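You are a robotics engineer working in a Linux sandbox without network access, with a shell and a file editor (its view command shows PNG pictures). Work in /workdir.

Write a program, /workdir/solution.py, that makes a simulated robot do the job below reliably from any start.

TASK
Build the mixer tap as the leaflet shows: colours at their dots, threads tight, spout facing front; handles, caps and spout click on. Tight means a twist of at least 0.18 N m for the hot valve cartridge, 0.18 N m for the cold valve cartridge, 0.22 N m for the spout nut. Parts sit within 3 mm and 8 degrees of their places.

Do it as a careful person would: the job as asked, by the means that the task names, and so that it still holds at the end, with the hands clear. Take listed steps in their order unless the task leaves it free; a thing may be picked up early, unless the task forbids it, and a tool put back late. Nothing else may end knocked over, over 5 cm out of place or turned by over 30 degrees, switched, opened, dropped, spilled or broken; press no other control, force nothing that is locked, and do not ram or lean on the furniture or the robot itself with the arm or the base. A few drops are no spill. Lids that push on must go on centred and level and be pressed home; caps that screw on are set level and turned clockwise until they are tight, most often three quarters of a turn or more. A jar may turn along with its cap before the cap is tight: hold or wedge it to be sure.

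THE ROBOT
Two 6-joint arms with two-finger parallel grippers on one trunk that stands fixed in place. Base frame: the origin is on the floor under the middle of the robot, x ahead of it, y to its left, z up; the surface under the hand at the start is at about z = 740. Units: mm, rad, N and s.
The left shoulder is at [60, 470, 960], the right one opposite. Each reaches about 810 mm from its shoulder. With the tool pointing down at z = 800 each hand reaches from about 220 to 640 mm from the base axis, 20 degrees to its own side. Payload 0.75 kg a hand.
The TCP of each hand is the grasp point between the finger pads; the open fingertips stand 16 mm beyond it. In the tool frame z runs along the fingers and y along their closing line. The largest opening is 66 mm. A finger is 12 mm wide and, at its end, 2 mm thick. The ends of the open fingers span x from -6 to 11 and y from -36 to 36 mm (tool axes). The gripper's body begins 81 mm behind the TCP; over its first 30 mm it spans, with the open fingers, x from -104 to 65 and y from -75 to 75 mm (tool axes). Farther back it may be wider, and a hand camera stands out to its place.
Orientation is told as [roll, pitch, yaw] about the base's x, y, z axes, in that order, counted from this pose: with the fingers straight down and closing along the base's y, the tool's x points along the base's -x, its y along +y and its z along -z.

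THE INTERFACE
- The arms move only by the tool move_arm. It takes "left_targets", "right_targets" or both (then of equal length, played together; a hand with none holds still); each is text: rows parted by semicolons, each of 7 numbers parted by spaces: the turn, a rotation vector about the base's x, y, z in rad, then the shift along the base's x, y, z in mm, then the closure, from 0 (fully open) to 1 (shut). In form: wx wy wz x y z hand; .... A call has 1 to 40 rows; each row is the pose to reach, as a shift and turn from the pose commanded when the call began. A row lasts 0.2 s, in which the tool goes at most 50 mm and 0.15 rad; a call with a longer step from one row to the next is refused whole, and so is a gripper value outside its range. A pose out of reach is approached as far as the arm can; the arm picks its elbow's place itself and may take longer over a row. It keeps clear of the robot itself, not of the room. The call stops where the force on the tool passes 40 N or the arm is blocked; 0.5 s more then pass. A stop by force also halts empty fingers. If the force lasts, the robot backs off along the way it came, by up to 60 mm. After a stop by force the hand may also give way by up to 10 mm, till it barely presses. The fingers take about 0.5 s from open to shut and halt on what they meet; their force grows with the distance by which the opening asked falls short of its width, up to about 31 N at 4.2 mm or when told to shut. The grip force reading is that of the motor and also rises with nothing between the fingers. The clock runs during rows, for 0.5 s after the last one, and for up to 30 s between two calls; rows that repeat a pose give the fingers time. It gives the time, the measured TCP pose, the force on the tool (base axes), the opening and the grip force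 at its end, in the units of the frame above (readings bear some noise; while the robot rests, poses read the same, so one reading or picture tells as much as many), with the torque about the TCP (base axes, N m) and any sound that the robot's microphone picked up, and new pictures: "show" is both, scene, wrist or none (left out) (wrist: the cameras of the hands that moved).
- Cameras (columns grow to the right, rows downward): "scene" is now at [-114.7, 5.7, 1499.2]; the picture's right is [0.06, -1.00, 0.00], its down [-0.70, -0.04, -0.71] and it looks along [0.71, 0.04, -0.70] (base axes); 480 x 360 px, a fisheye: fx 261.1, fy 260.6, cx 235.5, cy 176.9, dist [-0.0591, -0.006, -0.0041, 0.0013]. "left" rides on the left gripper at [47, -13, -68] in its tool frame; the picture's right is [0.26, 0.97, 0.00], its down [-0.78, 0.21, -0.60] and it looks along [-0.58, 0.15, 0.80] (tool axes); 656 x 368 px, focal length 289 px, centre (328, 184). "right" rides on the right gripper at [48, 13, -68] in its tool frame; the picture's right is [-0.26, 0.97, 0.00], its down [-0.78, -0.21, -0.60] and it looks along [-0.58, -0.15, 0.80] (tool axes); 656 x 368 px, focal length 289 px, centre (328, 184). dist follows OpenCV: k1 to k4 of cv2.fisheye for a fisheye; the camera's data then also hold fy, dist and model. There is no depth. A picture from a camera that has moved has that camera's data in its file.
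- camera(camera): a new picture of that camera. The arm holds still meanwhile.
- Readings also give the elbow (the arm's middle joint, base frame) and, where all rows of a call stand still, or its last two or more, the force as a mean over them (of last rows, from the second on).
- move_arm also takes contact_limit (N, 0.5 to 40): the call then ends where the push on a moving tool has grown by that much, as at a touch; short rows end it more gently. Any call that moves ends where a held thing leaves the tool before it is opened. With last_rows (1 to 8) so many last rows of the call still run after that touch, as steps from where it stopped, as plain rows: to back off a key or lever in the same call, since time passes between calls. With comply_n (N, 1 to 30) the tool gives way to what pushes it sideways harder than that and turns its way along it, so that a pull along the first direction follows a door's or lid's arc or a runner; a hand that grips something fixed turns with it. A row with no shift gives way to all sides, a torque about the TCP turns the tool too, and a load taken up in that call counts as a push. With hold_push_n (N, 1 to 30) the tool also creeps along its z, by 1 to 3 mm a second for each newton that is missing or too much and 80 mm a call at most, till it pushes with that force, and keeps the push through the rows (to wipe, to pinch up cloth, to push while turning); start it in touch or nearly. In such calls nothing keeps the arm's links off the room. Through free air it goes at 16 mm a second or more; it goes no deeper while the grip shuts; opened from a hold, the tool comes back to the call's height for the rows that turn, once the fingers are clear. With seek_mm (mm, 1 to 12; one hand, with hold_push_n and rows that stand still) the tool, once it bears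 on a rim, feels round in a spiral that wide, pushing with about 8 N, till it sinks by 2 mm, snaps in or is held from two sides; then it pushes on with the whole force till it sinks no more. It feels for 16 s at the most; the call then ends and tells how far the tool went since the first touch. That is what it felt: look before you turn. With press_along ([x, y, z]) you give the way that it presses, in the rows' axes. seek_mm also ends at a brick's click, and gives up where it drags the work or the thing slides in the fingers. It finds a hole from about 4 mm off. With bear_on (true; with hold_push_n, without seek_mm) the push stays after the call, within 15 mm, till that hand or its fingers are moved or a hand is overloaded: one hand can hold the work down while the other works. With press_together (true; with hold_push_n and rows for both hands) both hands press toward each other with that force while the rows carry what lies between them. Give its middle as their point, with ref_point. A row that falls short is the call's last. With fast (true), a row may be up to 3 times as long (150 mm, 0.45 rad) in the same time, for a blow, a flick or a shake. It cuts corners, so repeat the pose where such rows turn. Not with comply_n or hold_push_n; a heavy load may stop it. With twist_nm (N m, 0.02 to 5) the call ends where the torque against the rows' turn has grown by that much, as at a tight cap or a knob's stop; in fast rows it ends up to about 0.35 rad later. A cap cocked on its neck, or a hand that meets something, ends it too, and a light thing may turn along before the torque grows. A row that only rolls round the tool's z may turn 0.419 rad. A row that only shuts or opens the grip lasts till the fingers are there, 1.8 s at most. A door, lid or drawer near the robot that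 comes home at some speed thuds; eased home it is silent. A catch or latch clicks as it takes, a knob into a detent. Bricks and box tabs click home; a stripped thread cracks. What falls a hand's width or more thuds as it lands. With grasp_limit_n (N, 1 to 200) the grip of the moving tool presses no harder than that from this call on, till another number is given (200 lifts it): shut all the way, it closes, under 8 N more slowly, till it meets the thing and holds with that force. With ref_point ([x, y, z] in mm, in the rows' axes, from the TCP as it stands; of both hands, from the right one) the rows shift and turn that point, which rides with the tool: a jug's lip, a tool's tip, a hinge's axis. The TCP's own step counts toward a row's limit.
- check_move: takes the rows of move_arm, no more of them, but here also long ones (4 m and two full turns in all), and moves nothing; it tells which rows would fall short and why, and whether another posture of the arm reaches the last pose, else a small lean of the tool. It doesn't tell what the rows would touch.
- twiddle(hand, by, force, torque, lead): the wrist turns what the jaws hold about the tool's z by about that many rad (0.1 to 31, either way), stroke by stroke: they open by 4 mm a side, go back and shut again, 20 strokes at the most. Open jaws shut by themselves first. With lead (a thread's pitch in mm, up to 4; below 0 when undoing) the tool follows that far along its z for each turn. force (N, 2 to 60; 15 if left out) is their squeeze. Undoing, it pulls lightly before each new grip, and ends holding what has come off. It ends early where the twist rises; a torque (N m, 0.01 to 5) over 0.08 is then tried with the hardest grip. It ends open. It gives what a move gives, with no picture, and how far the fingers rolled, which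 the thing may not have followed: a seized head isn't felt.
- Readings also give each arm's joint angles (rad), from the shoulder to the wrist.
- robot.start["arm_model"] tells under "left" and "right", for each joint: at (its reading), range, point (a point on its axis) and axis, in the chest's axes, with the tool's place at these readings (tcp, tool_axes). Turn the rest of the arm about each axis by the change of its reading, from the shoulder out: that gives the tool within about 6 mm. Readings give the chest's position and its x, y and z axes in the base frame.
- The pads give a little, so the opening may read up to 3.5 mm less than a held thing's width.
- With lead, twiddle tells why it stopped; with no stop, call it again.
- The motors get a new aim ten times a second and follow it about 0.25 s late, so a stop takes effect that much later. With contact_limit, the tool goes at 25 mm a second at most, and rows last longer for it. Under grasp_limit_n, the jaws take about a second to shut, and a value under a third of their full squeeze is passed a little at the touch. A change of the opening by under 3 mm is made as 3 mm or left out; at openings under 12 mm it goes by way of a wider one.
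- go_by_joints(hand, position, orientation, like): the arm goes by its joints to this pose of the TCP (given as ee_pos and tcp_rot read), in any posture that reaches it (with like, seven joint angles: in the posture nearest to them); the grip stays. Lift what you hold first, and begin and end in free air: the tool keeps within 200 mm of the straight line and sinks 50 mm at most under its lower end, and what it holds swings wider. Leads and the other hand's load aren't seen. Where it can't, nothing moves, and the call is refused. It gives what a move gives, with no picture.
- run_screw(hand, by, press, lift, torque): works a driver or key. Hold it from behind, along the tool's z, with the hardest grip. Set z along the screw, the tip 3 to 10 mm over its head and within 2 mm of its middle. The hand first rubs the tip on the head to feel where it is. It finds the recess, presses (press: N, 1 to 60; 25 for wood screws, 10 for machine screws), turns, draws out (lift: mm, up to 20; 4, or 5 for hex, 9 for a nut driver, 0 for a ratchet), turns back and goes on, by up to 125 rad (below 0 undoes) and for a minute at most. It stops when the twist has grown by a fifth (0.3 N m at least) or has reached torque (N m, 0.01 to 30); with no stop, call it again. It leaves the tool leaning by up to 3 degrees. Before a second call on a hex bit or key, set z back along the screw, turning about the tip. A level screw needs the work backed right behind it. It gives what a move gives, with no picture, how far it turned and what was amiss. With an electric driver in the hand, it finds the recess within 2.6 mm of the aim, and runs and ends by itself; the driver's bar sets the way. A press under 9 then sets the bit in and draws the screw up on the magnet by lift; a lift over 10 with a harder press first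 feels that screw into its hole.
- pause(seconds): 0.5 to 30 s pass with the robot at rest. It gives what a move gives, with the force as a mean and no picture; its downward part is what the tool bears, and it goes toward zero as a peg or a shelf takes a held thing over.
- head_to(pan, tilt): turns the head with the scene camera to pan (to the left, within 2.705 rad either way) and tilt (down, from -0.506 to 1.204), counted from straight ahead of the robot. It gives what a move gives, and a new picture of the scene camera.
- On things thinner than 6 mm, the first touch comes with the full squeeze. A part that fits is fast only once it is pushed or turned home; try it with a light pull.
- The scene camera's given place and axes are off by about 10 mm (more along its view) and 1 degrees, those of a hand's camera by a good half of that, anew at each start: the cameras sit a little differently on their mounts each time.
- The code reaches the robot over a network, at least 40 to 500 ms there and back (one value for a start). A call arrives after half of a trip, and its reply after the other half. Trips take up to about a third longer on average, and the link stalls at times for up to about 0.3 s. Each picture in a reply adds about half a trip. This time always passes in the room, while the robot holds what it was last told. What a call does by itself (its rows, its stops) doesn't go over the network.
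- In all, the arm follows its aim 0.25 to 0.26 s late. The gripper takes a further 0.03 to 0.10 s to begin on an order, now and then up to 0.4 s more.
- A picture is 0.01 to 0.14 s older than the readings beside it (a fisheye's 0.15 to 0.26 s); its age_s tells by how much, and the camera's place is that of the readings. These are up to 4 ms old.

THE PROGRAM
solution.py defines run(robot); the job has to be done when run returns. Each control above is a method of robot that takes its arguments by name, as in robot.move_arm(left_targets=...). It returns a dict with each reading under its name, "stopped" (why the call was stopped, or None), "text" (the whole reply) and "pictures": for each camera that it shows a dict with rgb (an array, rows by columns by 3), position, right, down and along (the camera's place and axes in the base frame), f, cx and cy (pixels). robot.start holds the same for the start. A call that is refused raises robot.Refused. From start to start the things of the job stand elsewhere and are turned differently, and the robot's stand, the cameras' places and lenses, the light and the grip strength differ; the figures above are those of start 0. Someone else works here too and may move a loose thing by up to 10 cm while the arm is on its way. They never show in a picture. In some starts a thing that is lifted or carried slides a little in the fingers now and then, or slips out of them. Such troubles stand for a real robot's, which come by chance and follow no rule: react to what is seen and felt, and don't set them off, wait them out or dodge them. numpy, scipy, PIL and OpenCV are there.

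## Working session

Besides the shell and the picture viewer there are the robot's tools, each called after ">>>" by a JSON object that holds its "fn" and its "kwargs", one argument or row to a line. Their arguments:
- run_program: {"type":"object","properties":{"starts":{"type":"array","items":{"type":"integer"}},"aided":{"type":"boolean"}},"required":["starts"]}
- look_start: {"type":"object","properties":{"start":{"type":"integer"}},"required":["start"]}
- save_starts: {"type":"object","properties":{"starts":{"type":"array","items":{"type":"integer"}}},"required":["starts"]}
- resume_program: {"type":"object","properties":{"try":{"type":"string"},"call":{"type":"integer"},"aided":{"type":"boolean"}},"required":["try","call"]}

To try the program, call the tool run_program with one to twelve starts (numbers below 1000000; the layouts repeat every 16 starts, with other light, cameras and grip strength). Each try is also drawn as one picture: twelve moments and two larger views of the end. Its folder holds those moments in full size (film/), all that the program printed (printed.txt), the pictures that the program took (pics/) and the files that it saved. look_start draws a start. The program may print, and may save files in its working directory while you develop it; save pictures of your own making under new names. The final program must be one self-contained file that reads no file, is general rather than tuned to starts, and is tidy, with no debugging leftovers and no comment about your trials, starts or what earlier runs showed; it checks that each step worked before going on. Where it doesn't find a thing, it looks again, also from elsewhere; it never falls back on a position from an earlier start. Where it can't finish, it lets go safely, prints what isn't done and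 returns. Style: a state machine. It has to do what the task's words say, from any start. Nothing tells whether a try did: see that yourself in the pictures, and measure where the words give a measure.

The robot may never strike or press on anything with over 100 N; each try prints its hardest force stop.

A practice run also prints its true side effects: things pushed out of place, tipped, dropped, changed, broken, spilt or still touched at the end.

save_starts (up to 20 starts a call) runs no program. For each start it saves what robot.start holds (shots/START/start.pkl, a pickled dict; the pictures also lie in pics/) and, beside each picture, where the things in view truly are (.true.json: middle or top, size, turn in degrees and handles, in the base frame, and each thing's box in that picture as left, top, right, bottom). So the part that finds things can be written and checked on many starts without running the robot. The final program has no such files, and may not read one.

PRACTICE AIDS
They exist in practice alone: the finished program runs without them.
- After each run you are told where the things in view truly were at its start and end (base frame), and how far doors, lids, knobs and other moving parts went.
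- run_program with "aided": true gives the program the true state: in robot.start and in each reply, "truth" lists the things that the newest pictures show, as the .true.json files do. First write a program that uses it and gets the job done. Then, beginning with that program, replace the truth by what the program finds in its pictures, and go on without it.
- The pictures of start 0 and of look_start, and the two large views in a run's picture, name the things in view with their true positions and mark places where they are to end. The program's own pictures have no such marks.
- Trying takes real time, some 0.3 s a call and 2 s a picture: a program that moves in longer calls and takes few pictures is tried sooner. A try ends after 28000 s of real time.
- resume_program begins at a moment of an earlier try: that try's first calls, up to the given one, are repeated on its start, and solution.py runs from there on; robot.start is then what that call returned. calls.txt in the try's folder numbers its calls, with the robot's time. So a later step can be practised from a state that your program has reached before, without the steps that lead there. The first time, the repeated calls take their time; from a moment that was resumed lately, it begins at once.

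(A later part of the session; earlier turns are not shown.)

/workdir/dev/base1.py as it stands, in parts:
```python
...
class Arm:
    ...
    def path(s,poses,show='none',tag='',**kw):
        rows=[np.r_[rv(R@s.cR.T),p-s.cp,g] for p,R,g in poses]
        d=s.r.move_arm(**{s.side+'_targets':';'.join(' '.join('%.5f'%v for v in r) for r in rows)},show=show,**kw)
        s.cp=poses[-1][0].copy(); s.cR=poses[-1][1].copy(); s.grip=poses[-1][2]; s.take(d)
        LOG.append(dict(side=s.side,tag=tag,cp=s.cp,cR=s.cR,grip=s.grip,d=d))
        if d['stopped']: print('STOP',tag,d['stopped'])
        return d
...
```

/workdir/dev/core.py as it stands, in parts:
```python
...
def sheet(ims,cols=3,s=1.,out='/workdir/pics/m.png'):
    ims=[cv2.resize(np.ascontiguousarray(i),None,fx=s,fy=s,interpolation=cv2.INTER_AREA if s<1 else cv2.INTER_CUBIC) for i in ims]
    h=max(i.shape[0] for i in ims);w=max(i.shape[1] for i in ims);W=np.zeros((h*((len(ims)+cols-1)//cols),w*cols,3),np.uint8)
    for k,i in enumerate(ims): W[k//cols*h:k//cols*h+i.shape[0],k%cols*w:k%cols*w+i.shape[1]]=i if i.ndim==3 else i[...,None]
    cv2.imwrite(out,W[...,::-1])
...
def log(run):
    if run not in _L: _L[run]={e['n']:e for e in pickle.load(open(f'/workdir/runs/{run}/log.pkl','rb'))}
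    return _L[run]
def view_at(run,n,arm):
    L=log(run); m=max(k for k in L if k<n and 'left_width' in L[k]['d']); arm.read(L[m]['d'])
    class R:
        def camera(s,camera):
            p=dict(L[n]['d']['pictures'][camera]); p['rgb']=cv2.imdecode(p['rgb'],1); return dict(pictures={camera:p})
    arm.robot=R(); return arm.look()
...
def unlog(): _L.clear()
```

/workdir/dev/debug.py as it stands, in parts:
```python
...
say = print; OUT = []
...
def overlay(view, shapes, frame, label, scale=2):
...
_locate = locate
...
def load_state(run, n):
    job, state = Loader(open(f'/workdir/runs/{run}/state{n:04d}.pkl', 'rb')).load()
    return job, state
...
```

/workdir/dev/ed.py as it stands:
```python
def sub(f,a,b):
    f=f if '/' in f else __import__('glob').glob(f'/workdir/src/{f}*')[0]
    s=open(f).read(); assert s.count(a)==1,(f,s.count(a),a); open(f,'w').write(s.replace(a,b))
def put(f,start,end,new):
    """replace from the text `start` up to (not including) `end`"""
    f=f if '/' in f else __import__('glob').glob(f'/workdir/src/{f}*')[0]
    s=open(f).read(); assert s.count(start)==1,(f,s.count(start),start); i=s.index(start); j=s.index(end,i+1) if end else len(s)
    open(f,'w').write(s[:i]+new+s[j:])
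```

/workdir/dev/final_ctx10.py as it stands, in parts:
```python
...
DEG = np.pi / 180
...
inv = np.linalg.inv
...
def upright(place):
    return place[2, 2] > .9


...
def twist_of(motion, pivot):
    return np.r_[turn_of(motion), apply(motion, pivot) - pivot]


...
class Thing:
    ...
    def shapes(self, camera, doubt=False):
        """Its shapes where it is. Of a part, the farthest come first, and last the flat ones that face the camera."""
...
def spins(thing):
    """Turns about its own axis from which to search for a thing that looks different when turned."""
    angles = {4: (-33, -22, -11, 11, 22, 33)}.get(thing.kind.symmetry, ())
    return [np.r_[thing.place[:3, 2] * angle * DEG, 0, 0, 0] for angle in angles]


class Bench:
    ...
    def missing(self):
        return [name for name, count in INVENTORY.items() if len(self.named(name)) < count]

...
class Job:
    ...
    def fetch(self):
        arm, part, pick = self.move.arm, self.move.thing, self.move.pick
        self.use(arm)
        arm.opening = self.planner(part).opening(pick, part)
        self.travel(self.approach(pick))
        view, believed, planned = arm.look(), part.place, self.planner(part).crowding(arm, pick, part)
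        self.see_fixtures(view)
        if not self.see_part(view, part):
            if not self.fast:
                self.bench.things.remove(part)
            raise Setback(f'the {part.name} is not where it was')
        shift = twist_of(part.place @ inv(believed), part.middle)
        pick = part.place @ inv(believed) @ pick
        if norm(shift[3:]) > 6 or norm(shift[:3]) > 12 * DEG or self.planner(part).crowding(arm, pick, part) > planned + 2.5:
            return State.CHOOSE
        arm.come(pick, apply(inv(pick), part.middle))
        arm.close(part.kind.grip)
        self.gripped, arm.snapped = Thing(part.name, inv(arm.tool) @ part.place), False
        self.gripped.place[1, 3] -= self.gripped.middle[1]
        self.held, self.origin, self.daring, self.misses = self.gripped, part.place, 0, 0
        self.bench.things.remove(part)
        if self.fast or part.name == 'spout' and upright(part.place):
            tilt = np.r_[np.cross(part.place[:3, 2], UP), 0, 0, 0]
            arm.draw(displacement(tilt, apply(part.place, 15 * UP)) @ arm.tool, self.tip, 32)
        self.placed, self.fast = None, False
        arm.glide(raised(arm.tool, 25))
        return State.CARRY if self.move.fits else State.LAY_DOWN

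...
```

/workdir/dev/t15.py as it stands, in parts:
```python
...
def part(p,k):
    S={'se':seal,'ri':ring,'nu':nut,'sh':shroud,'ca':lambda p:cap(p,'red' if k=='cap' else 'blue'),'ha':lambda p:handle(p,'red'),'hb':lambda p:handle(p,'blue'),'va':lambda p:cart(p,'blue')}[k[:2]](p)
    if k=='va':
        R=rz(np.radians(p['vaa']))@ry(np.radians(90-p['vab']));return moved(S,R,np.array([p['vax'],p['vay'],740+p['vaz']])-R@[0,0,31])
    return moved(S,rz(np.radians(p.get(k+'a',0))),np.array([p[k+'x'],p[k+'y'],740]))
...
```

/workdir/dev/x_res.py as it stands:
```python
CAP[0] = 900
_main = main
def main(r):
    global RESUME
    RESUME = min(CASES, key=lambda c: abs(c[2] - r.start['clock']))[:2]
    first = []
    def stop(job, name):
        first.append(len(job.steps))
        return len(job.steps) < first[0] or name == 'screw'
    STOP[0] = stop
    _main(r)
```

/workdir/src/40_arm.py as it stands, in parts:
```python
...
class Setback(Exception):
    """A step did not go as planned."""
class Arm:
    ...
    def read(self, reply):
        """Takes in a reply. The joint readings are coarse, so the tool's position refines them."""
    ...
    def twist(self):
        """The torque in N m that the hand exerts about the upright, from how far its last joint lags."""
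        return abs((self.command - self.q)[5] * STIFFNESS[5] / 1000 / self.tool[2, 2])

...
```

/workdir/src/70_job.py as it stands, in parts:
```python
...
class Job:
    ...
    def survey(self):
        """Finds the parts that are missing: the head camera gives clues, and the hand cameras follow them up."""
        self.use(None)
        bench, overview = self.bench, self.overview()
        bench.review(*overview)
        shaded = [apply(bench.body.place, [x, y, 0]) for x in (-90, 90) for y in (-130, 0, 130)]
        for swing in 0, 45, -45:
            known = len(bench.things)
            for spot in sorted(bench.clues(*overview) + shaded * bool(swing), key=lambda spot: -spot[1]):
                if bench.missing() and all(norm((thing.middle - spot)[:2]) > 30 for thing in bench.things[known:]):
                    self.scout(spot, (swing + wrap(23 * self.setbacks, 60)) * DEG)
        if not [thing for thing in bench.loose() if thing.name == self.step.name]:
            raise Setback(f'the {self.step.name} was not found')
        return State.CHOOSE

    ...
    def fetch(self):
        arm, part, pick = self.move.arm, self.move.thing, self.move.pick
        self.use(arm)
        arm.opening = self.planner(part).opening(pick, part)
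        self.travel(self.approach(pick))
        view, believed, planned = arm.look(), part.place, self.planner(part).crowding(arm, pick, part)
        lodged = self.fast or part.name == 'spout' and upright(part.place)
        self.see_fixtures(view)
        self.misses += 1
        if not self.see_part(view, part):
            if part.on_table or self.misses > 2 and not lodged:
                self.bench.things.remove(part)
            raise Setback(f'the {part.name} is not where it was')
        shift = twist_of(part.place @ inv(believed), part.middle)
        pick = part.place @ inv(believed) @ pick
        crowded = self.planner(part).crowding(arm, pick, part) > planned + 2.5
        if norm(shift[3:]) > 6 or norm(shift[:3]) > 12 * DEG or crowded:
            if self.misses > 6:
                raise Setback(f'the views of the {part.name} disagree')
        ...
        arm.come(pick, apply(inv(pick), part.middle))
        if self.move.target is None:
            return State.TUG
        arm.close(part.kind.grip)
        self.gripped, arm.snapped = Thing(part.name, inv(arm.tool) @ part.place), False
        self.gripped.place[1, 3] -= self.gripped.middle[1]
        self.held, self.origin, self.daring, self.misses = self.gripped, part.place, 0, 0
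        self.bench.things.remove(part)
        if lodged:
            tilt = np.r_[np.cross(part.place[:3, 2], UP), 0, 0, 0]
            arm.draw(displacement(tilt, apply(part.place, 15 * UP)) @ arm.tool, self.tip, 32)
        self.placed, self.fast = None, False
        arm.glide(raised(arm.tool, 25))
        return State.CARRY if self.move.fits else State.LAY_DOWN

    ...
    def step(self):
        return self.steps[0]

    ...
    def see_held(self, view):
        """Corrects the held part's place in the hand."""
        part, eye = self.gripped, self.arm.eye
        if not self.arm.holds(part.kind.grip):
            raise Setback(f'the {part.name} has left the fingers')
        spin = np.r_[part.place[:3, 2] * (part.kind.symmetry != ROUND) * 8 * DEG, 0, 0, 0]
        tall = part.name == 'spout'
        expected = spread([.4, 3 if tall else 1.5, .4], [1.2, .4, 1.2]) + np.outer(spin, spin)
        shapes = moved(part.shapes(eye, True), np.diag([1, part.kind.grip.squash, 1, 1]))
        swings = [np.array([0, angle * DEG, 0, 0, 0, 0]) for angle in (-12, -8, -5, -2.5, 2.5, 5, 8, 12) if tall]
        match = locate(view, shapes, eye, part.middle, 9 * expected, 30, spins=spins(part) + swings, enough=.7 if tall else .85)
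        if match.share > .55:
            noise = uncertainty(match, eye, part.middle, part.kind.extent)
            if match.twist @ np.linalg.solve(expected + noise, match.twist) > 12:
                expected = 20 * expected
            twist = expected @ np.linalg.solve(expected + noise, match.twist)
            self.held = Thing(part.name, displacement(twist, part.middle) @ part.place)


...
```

View /workdir/runs/071_start97/film.png

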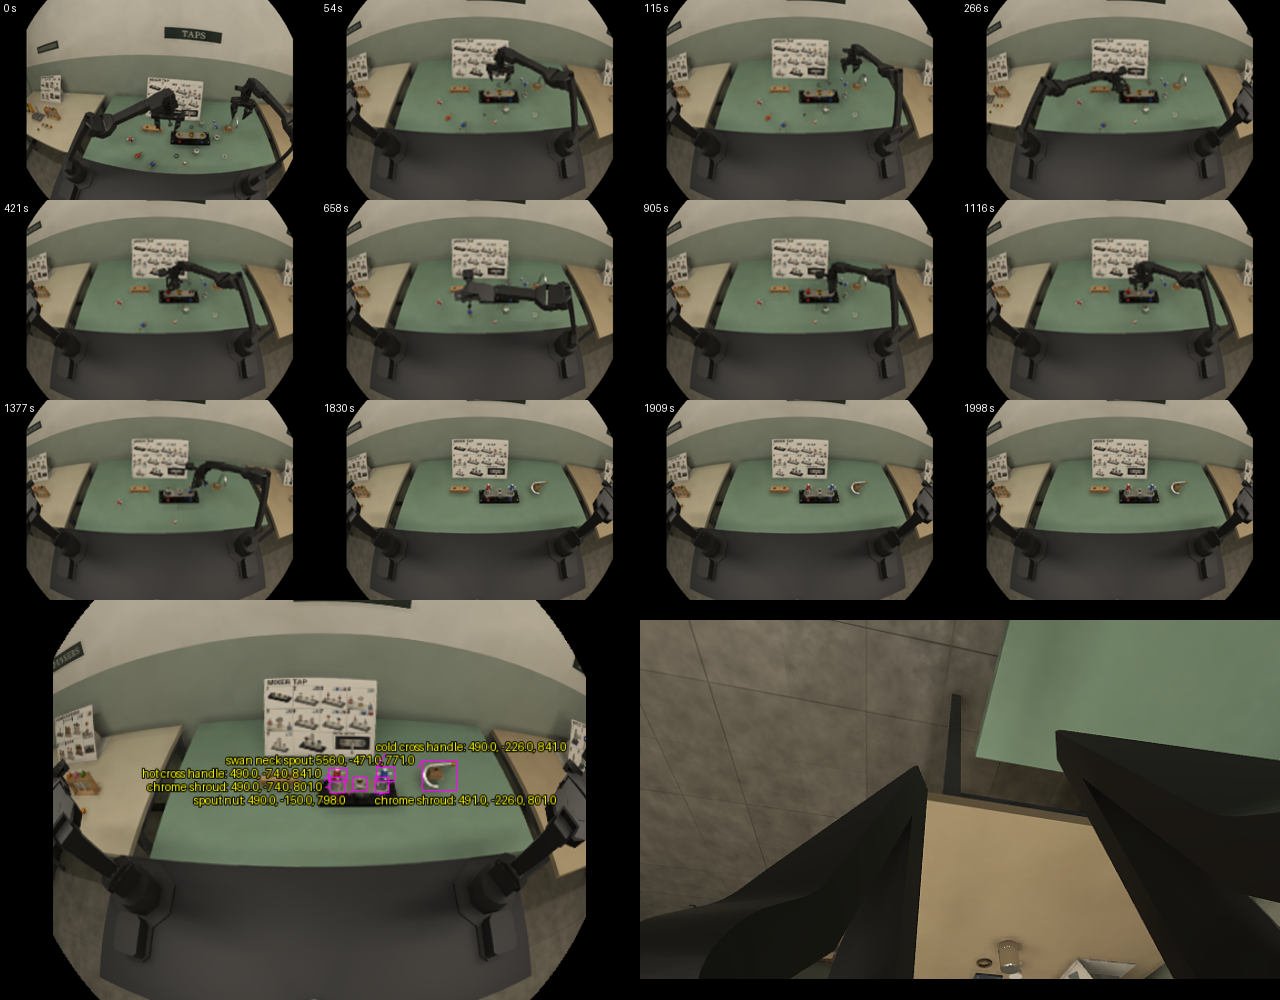

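```bash
cd /workdir; python3 - <<'E'
import cv2, numpy as np, glob
d='runs/071_start97/'
fs=['o0777_2.jpg','o0790_0.jpg','o0797_0.jpg','o0818_0.jpg']
ims=[cv2.resize(cv2.imread(d+f),None,fx=.55,fy=.55,interpolation=cv2.INTER_AREA) for f in fs]
cv2.imwrite('pics/m.png',np.vstack([np.hstack(ims[:2]),np.hstack(ims[2:])]))
E
cat > dev/t101.py <<'E'
exec(open('/workdir/dev/core.py').read())
run=sys.argv[1]; L=log(run)
for n in range(int(sys.argv[2]),int(sys.argv[3])):
    for t in L[n]['d'].get('truth',[]):
        if 'swan' in t['name']: say(n,L[n]['name'],t['centre'],t['yaw'],t['tilt'],L[n]['d'].get('right_ee_pos'),L[n]['d'].get('right_tcp_rot'),L[n]['d'].get('right_width'))
E
python3 dev/t101.py 071_start97 782 800
```

```text
782 move_arm [539.0, -460.0, 835.0] -90.0 2 [572.7, -463.4, 844.9] [0.015, 0.635, -1.562] 30.0
783 move_arm [539.0, -460.0, 835.0] -90.0 2 [572.3, -463.2, 844.7] [0.016, 0.637, -1.562] 19.2
784 move_arm [543.0, -458.0, 847.0] -91.0 2 [577.9, -461.8, 853.9] [-0.051, 0.658, -1.619] 19.0
785 move_arm [544.0, -457.0, 857.0] -91.0 2 [578.3, -461.0, 864.4] [-0.047, 0.661, -1.62] 19.0
786 move_arm [545.0, -455.0, 853.0] -91.0 4 [579.7, -459.7, 875.3] [-0.03, 0.663, -1.602] 19.6
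787 move_arm [544.0, -454.0, 866.0] -91.0 5 [579.7, -459.3, 888.0] [-0.038, 0.667, -1.611] 19.6
788 move_arm [544.0, -455.0, 885.0] -91.0 5 [580.5, -459.2, 906.8] [-0.038, 0.667, -1.609] 19.6
789 move_arm [449.0, -153.0, 900.0] -91.0 6 [484.0, -157.4, 921.8] [0.01, 0.642, -1.578] 19.6
790 camera [448.0, -153.0, 900.0] -91.0 6 None None None
791 move_arm [450.0, -152.0, 898.0] -91.0 6 [485.2, -156.8, 920.6] [0.023, 0.644, -1.569] 19.6
792 move_arm [451.0, -151.0, 893.0] -91.0 6 [485.7, -155.5, 914.9] [0.022, 0.651, -1.564] 19.6
793 move_arm [451.0, -151.0, 892.0] -91.0 6 [486.1, -155.6, 914.1] [0.02, 0.655, -1.567] 19.6
794 move_arm [451.0, -150.0, 892.0] -91.0 6 [486.1, -155.3, 914.0] [0.017, 0.656, -1.567] 19.6
795 move_arm [450.0, -150.0, 928.0] -94.0 9 [486.1, -156.1, 951.7] [0.012, 0.646, -1.571] 19.4
796 move_arm [451.0, -147.0, 899.0] -98.0 9 [485.9, -156.8, 924.1] [0.009, 0.644, -1.576] 19.4
797 camera [451.0, -147.0, 899.0] -98.0 9 None None None
798 move_arm [451.0, -146.0, 898.0] -98.0 9 [485.9, -155.8, 922.7] [0.016, 0.645, -1.569] 19.4
799 move_arm [451.0, -145.0, 892.0] -98.0 9 [485.9, -155.1, 916.7] [0.009, 0.647, -1.576] 19.4
```

View /workdir/pics/m.png

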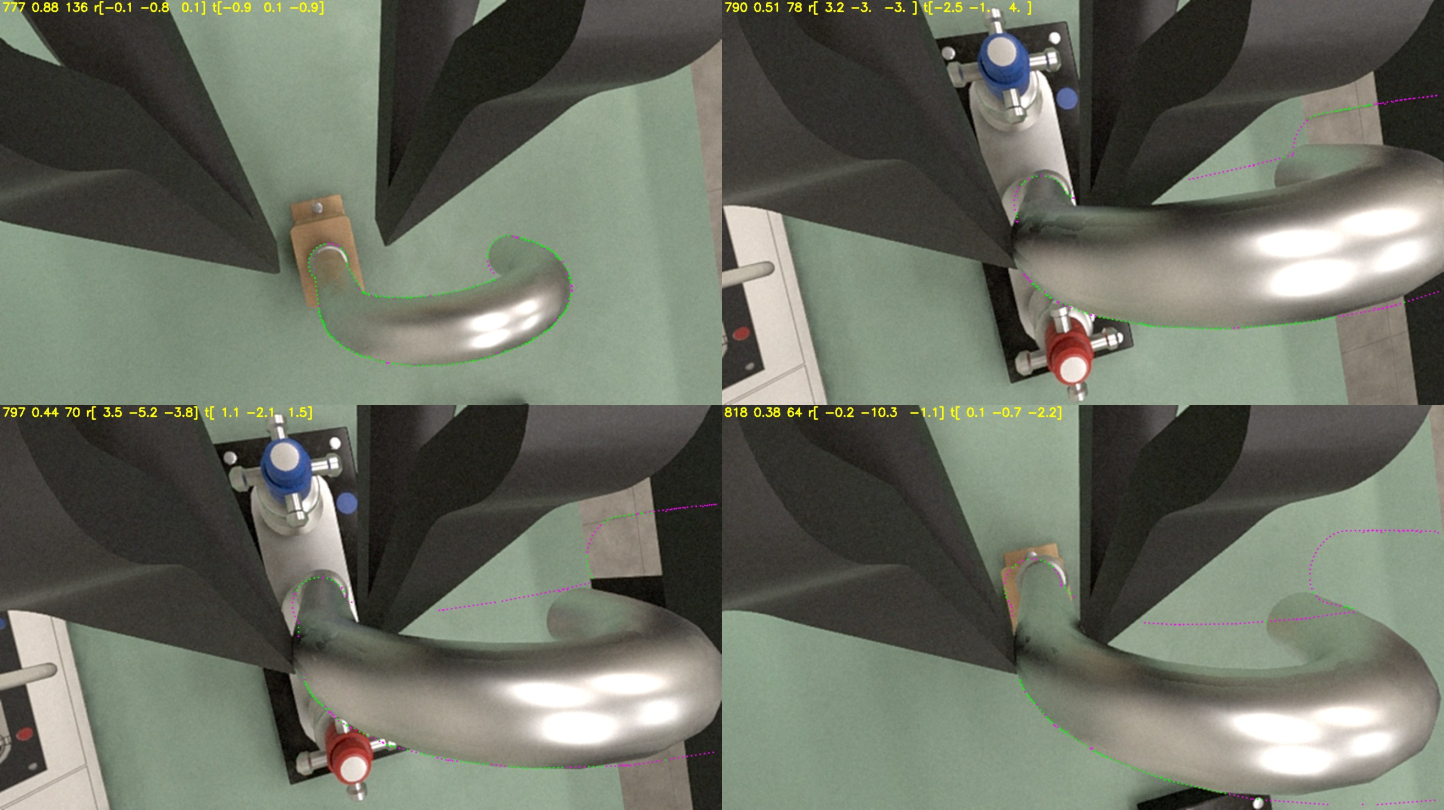

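```bash
cd /workdir; python3 - <<'E'
exec(open('dev/ed.py').read())
sub('70','''        swings = [np.array([0, angle * DEG, 0, 0, 0, 0]) for angle in (-12, -8, -5, -2.5, 2.5, 5, 8, 12) if tall]
        match = locate(view, shapes, eye, part.middle, 9 * expected, 30, spins=spins(part) + swings, enough=.7 if tall else .85)
''','''        slips = [np.r_[0, angle * DEG, 0, -drop * part.place[:3, 2]]
                 for angle in (-12, -8, -5, -2.5, 0, 2.5, 5, 8, 12) for drop in (0, 7, 14, 21) if tall]
        match = locate(view, shapes, eye, part.middle, 9 * expected, 30, spins=spins(part) + slips, enough=.7 if tall else .85)
''')
sub('70','''            if part.on_table or self.misses > 2 and not lodged:''','''            if part.on_table or self.misses > 2 and not self.fast:''')
sub('70','''        lodged = self.fast or part.name == 'spout' and upright(part.place)
''','')
sub('70',"        if lodged:\n            tilt","        if self.fast or part.name == 'spout' and upright(part.place):\n            tilt")
sub('70','''            raise Setback(f'the {self.step.name} was not found')''','''            bench.dropped.update(bench.missing())
            raise Setback(f'the {self.step.name} was not found')''')
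E
cat > dev/t102.py <<'E'
exec(open('/workdir/dev/core.py').read())
import re
ims=[]
for d in sorted(sum([glob.glob(f'/workdir/runs/{p}*') for p in sys.argv[2:]],[]))[int(sys.argv[1])::2]:
    run=os.path.basename(d); txt=open(d+'/out.txt').read(); L=None
    for m in re.finditer(r'\[(\d+)\] t=\d+ CARRY spout\n(?:.*\n)*?  \[(\d+)\] fit see_held (\S+) (\d+) (.*)',txt):
        n,k=int(m.group(1)),int(m.group(2)); L=log(run); job,st=load_state(run,n)
        if not job.held: continue
        view=view_at(run,k,job.arm); M=[]
        def locate(*a,**kw): M.append(_locate(*a,**kw)); return M[-1]
        t=time.time()
        try: job.see_held(view)
        except Setback as e: continue
        tw=twist_of(job.held.place@inv(job.gripped.place),job.gripped.middle); foot=(job.held.place-job.gripped.place)[:3,3]
        if abs(M[0].share-float(m.group(3)))>.02 or M[0].share<.7:
            say(run,k,'old',m.group(3),m.group(5),'new',round(M[0].share,2),(M[0].twist[:3]/DEG).round(1),M[0].twist[3:].round(1),'used',(tw[:3]/DEG).round(1),tw[3:].round(1),round(time.time()-t,1))
            ims.append(overlay(view,job.held.shapes(job.arm.eye,True),job.arm.eye,f'{run} {k}',1))
    unlog()
if ims: sheet(ims[:6],3,.7,f'/workdir/pics/m{sys.argv[1]}.png')
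E
python3 dev/t102.py 0 053 059 062 071 > /tmp/a.txt & python3 dev/t102.py 1 053 059 062 071; wait; cat /tmp/a.txt
```

```text
059_start59 878 old 0.64 r[ 1.7 -4.6  1.9] t[-1.4 -0.4  0.6] new 0.64 [ 1.7 -4.6  1.9] [-1.4 -0.4  0.6] used [ 1.5 -4.6  1.8] [-1.4 -0.3  0.5] 2.4
062_start90 981 old 0.68 r[ 0.5 -2.6  0.2] t[ 0.3 -0.5 -0.1] new 0.69 [ 0.7 -2.5  0.5] [ 0.2 -0.7  0.1] used [ 0.4 -2.4  0.1] [ 0.3 -0.6 -0.1] 2.4
071_start97 790 old 0.51 r[ 3.2 -3.  -3. ] t[-2.5 -1.   4. ] new 0.76 [ 0.9 -4.5  1.2] [-8.1 -0.3 12.3] used [ 0.8 -4.5  1.1] [-7.8 -0.2 11.9] 1.6
071_start97 797 old 0.44 r[ 3.5 -5.2 -3.8] t[ 1.1 -2.1  1.5] new 0.5 [ 0.9 -1.1 -0.5] [-10.8  -2.7   7.4] used [0. 0. 0.] [ 0. -0. -0.] 2.4
071_start97 804 old 0.45 r[ 3.4 -7.4 -3.5] t[ 0.1 -1.7  2. ] new 0.45 [ 3.4 -7.4 -3.5] [ 0.1 -1.7  2. ] used [0. 0. 0.] [ 0. -0. -0.] 2.6
071_start97 811 old 0.45 r[ 2.4 -7.6 -1.1] t[-0.4 -1.5  1.5] new 0.45 [ 2.4 -7.6 -1.1] [-0.4 -1.5  1.5] used [0. 0. 0.] [ 0. -0. -0.] 2.3
053_start48 863 old 0.81 r[ 0.5 -4.8  0.4] t[-0.8 -0.4  0.2] new 0.84 [ 0.7 -4.8  0.6] [-0.9 -0.4  0.4] used [ 0.3 -4.7  0.2] [-0.7 -0.3 -0.1] 1.5
053_start54 982 old 0.79 r[ 0.6 -5.4  2. ] t[-6.7 -0.9  5.6] new 0.9 [ 0.  -6.3  1.9] [-7.3 -0.2  4.8] used [-0.1 -6.3  1.9] [-7.1 -0.2  4.6] 1.7
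059_start75 863 old 0.67 r[ 2.1 -3.4 -0.4] t[-3.9 -0.4  3.2] new 0.67 [ 2.1 -3.4 -0.4] [-3.9 -0.4  3.2] used [ 2.1 -3.4 -0.4] [-3.8 -0.4  3. ] 2.3
071_start91 830 old 0.65 r[ 0.1 -3.8  2. ] t[-1.3  0.2 -0.2] new 0.65 [ 0.1 -3.8  2. ] [-1.3  0.2 -0.2] used [-0.5 -3.7  1.2] [-1.2  0.2 -0.3] 2.3
```

```bash
cd /workdir && ls && ls dev src && wc -l src/*.py && cat dev/b.sh && cat dev/cases.py && cat dev/extra.py && cat dev/sum.sh
```

```text
__pycache__
dev
list_truth.py
pics
runs
shots
solution.py
src
start0
dev:
b.sh
ba1.pkl
ba2.pkl
ba3.pkl
base0.py
base1.py
brief.sh
build.sh
calls.py
cases.py
cmd.py
core.py
debug.py
dv.py
e1.py
e2.py
e3.py
e4.py
e5.py
e6.py
ed.py
ends.py
extra.py
f.sh
final.py
final_ctx10.py
fing.pkl
harvest.py
hyp.py
init4.pkl
kin.py
lags.pkl
lg.py
lo.sh
main.py
mod0.py
mont.py
plan.py
raw.py
rings.pkl
sam35.pkl
sam39.pkl
sh.py
slips.py
sp.pkl
src_ctx1
src_ctx2
src_ctx3
src_ctx4
src_ctx5
src_ctx6
src_ctx7
src_ctx8
src_ctx9
sum.sh
t1.py
t10.py
t100.py
t101.py
t102.py
t11.py
t12.py
t13.py
t14.py
t15.py
t16.py
t17.py
t2.py
t20.py
t21.py
t22.py
t23.py
t3.py
t30.py
t31.py
t32.py
t33.py
t34.py
t35.py
t4.py
t40.py
t41.py
t42.py
t43.py
t44.py
t45.py
t46.py
t47.py
t48.py
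t49.py
t5.py
t50.py
t51.py
t52.py
t53.py
t54.py
t55.py
t56.py
t57.py
t6.py
t60.py
t61.py
t62.py
t63.py
t64.py
t65.py
t66.py
t67.py
t7.py
t70.py
t71.py
t72.py
t73.py
t74.py
t8.py
t80.py
t81.py
t82.py
t83.py
t84.py
t9.py
t90.py
t91.py
t92.py
t93.py
t94.py
t95.py
t96.py
t97.py
t98.py
t99.py
tight.py
tq.py
tr.py
vis.py
why.py
x_drop.py
x_drop2.py
x_res.py
x_tight.py
xlib.py

src:
10_geometry.py
20_vision.py
30_models.py
40_arm.py
50_bench.py
60_planner.py
70_job.py
  137 src/10_geometry.py
  282 src/20_vision.py
  230 src/30_models.py
  290 src/40_arm.py
  188 src/50_bench.py
  261 src/60_planner.py
  494 src/70_job.py
 1882 total
#!/bin/bash
# usage: b.sh [run n] ; extra python in dev/extra.py
cd /workdir; if [ -n "$1" ]; then echo "RESUME = ('$1', $2)" > /tmp/res.py; else echo "RESUME = None" > /tmp/res.py; fi
touch dev/extra.py; dev/build.sh dev/debug.py /tmp/res.py dev/main.py dev/extra.py
exec(open('/workdir/dev/core.py').read())
C=[]
for a in sys.argv[1:]:
    run,n=a.split(':'); L=log(run); n=int(n); C.append((run,n,[L[k]['d']['clock'] for k in sorted(L) if k<=n and 'clock' in L[k]['d']][-1])); unlog()
open('/workdir/dev/extra.py','w').write(f'CASES = {C}\n'+open('/workdir/dev/x_res.py').read()); say(C)
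CAP[0] = 3300
#!/bin/bash
# sum.sh run : setbacks per start
for d in /workdir/runs/$1_*; do echo "== $(basename $d) $(grep -a '^left' $d/printed.txt | cut -c1-90)"; awk '{ if (match($0,/\[[0-9]+\]/) && RSTART<4) n=substr($0,RSTART+1,RLENGTH-2)+0; if ($0 ~ /t=[0-9]+ /) step=$4" "$5; if ($0 ~ /^[A-Z_]+: |^The |thud|crack|ALIGN|Traceback|Error/) print "  " n " (" step ") " $0 }' $d/out.txt | sed 's/; the commanded.*//; s/  */ /g' | cut -c1-${W:-140} | awk '{k=$0; sub(/^ *[0-9]+ /,"",k); if (k==p) {c++} else {if (c) print "   x" c+1; c=0; print}; p=k} END {if (c) print "   x" c+1}' | head -${N:-14}; done
```

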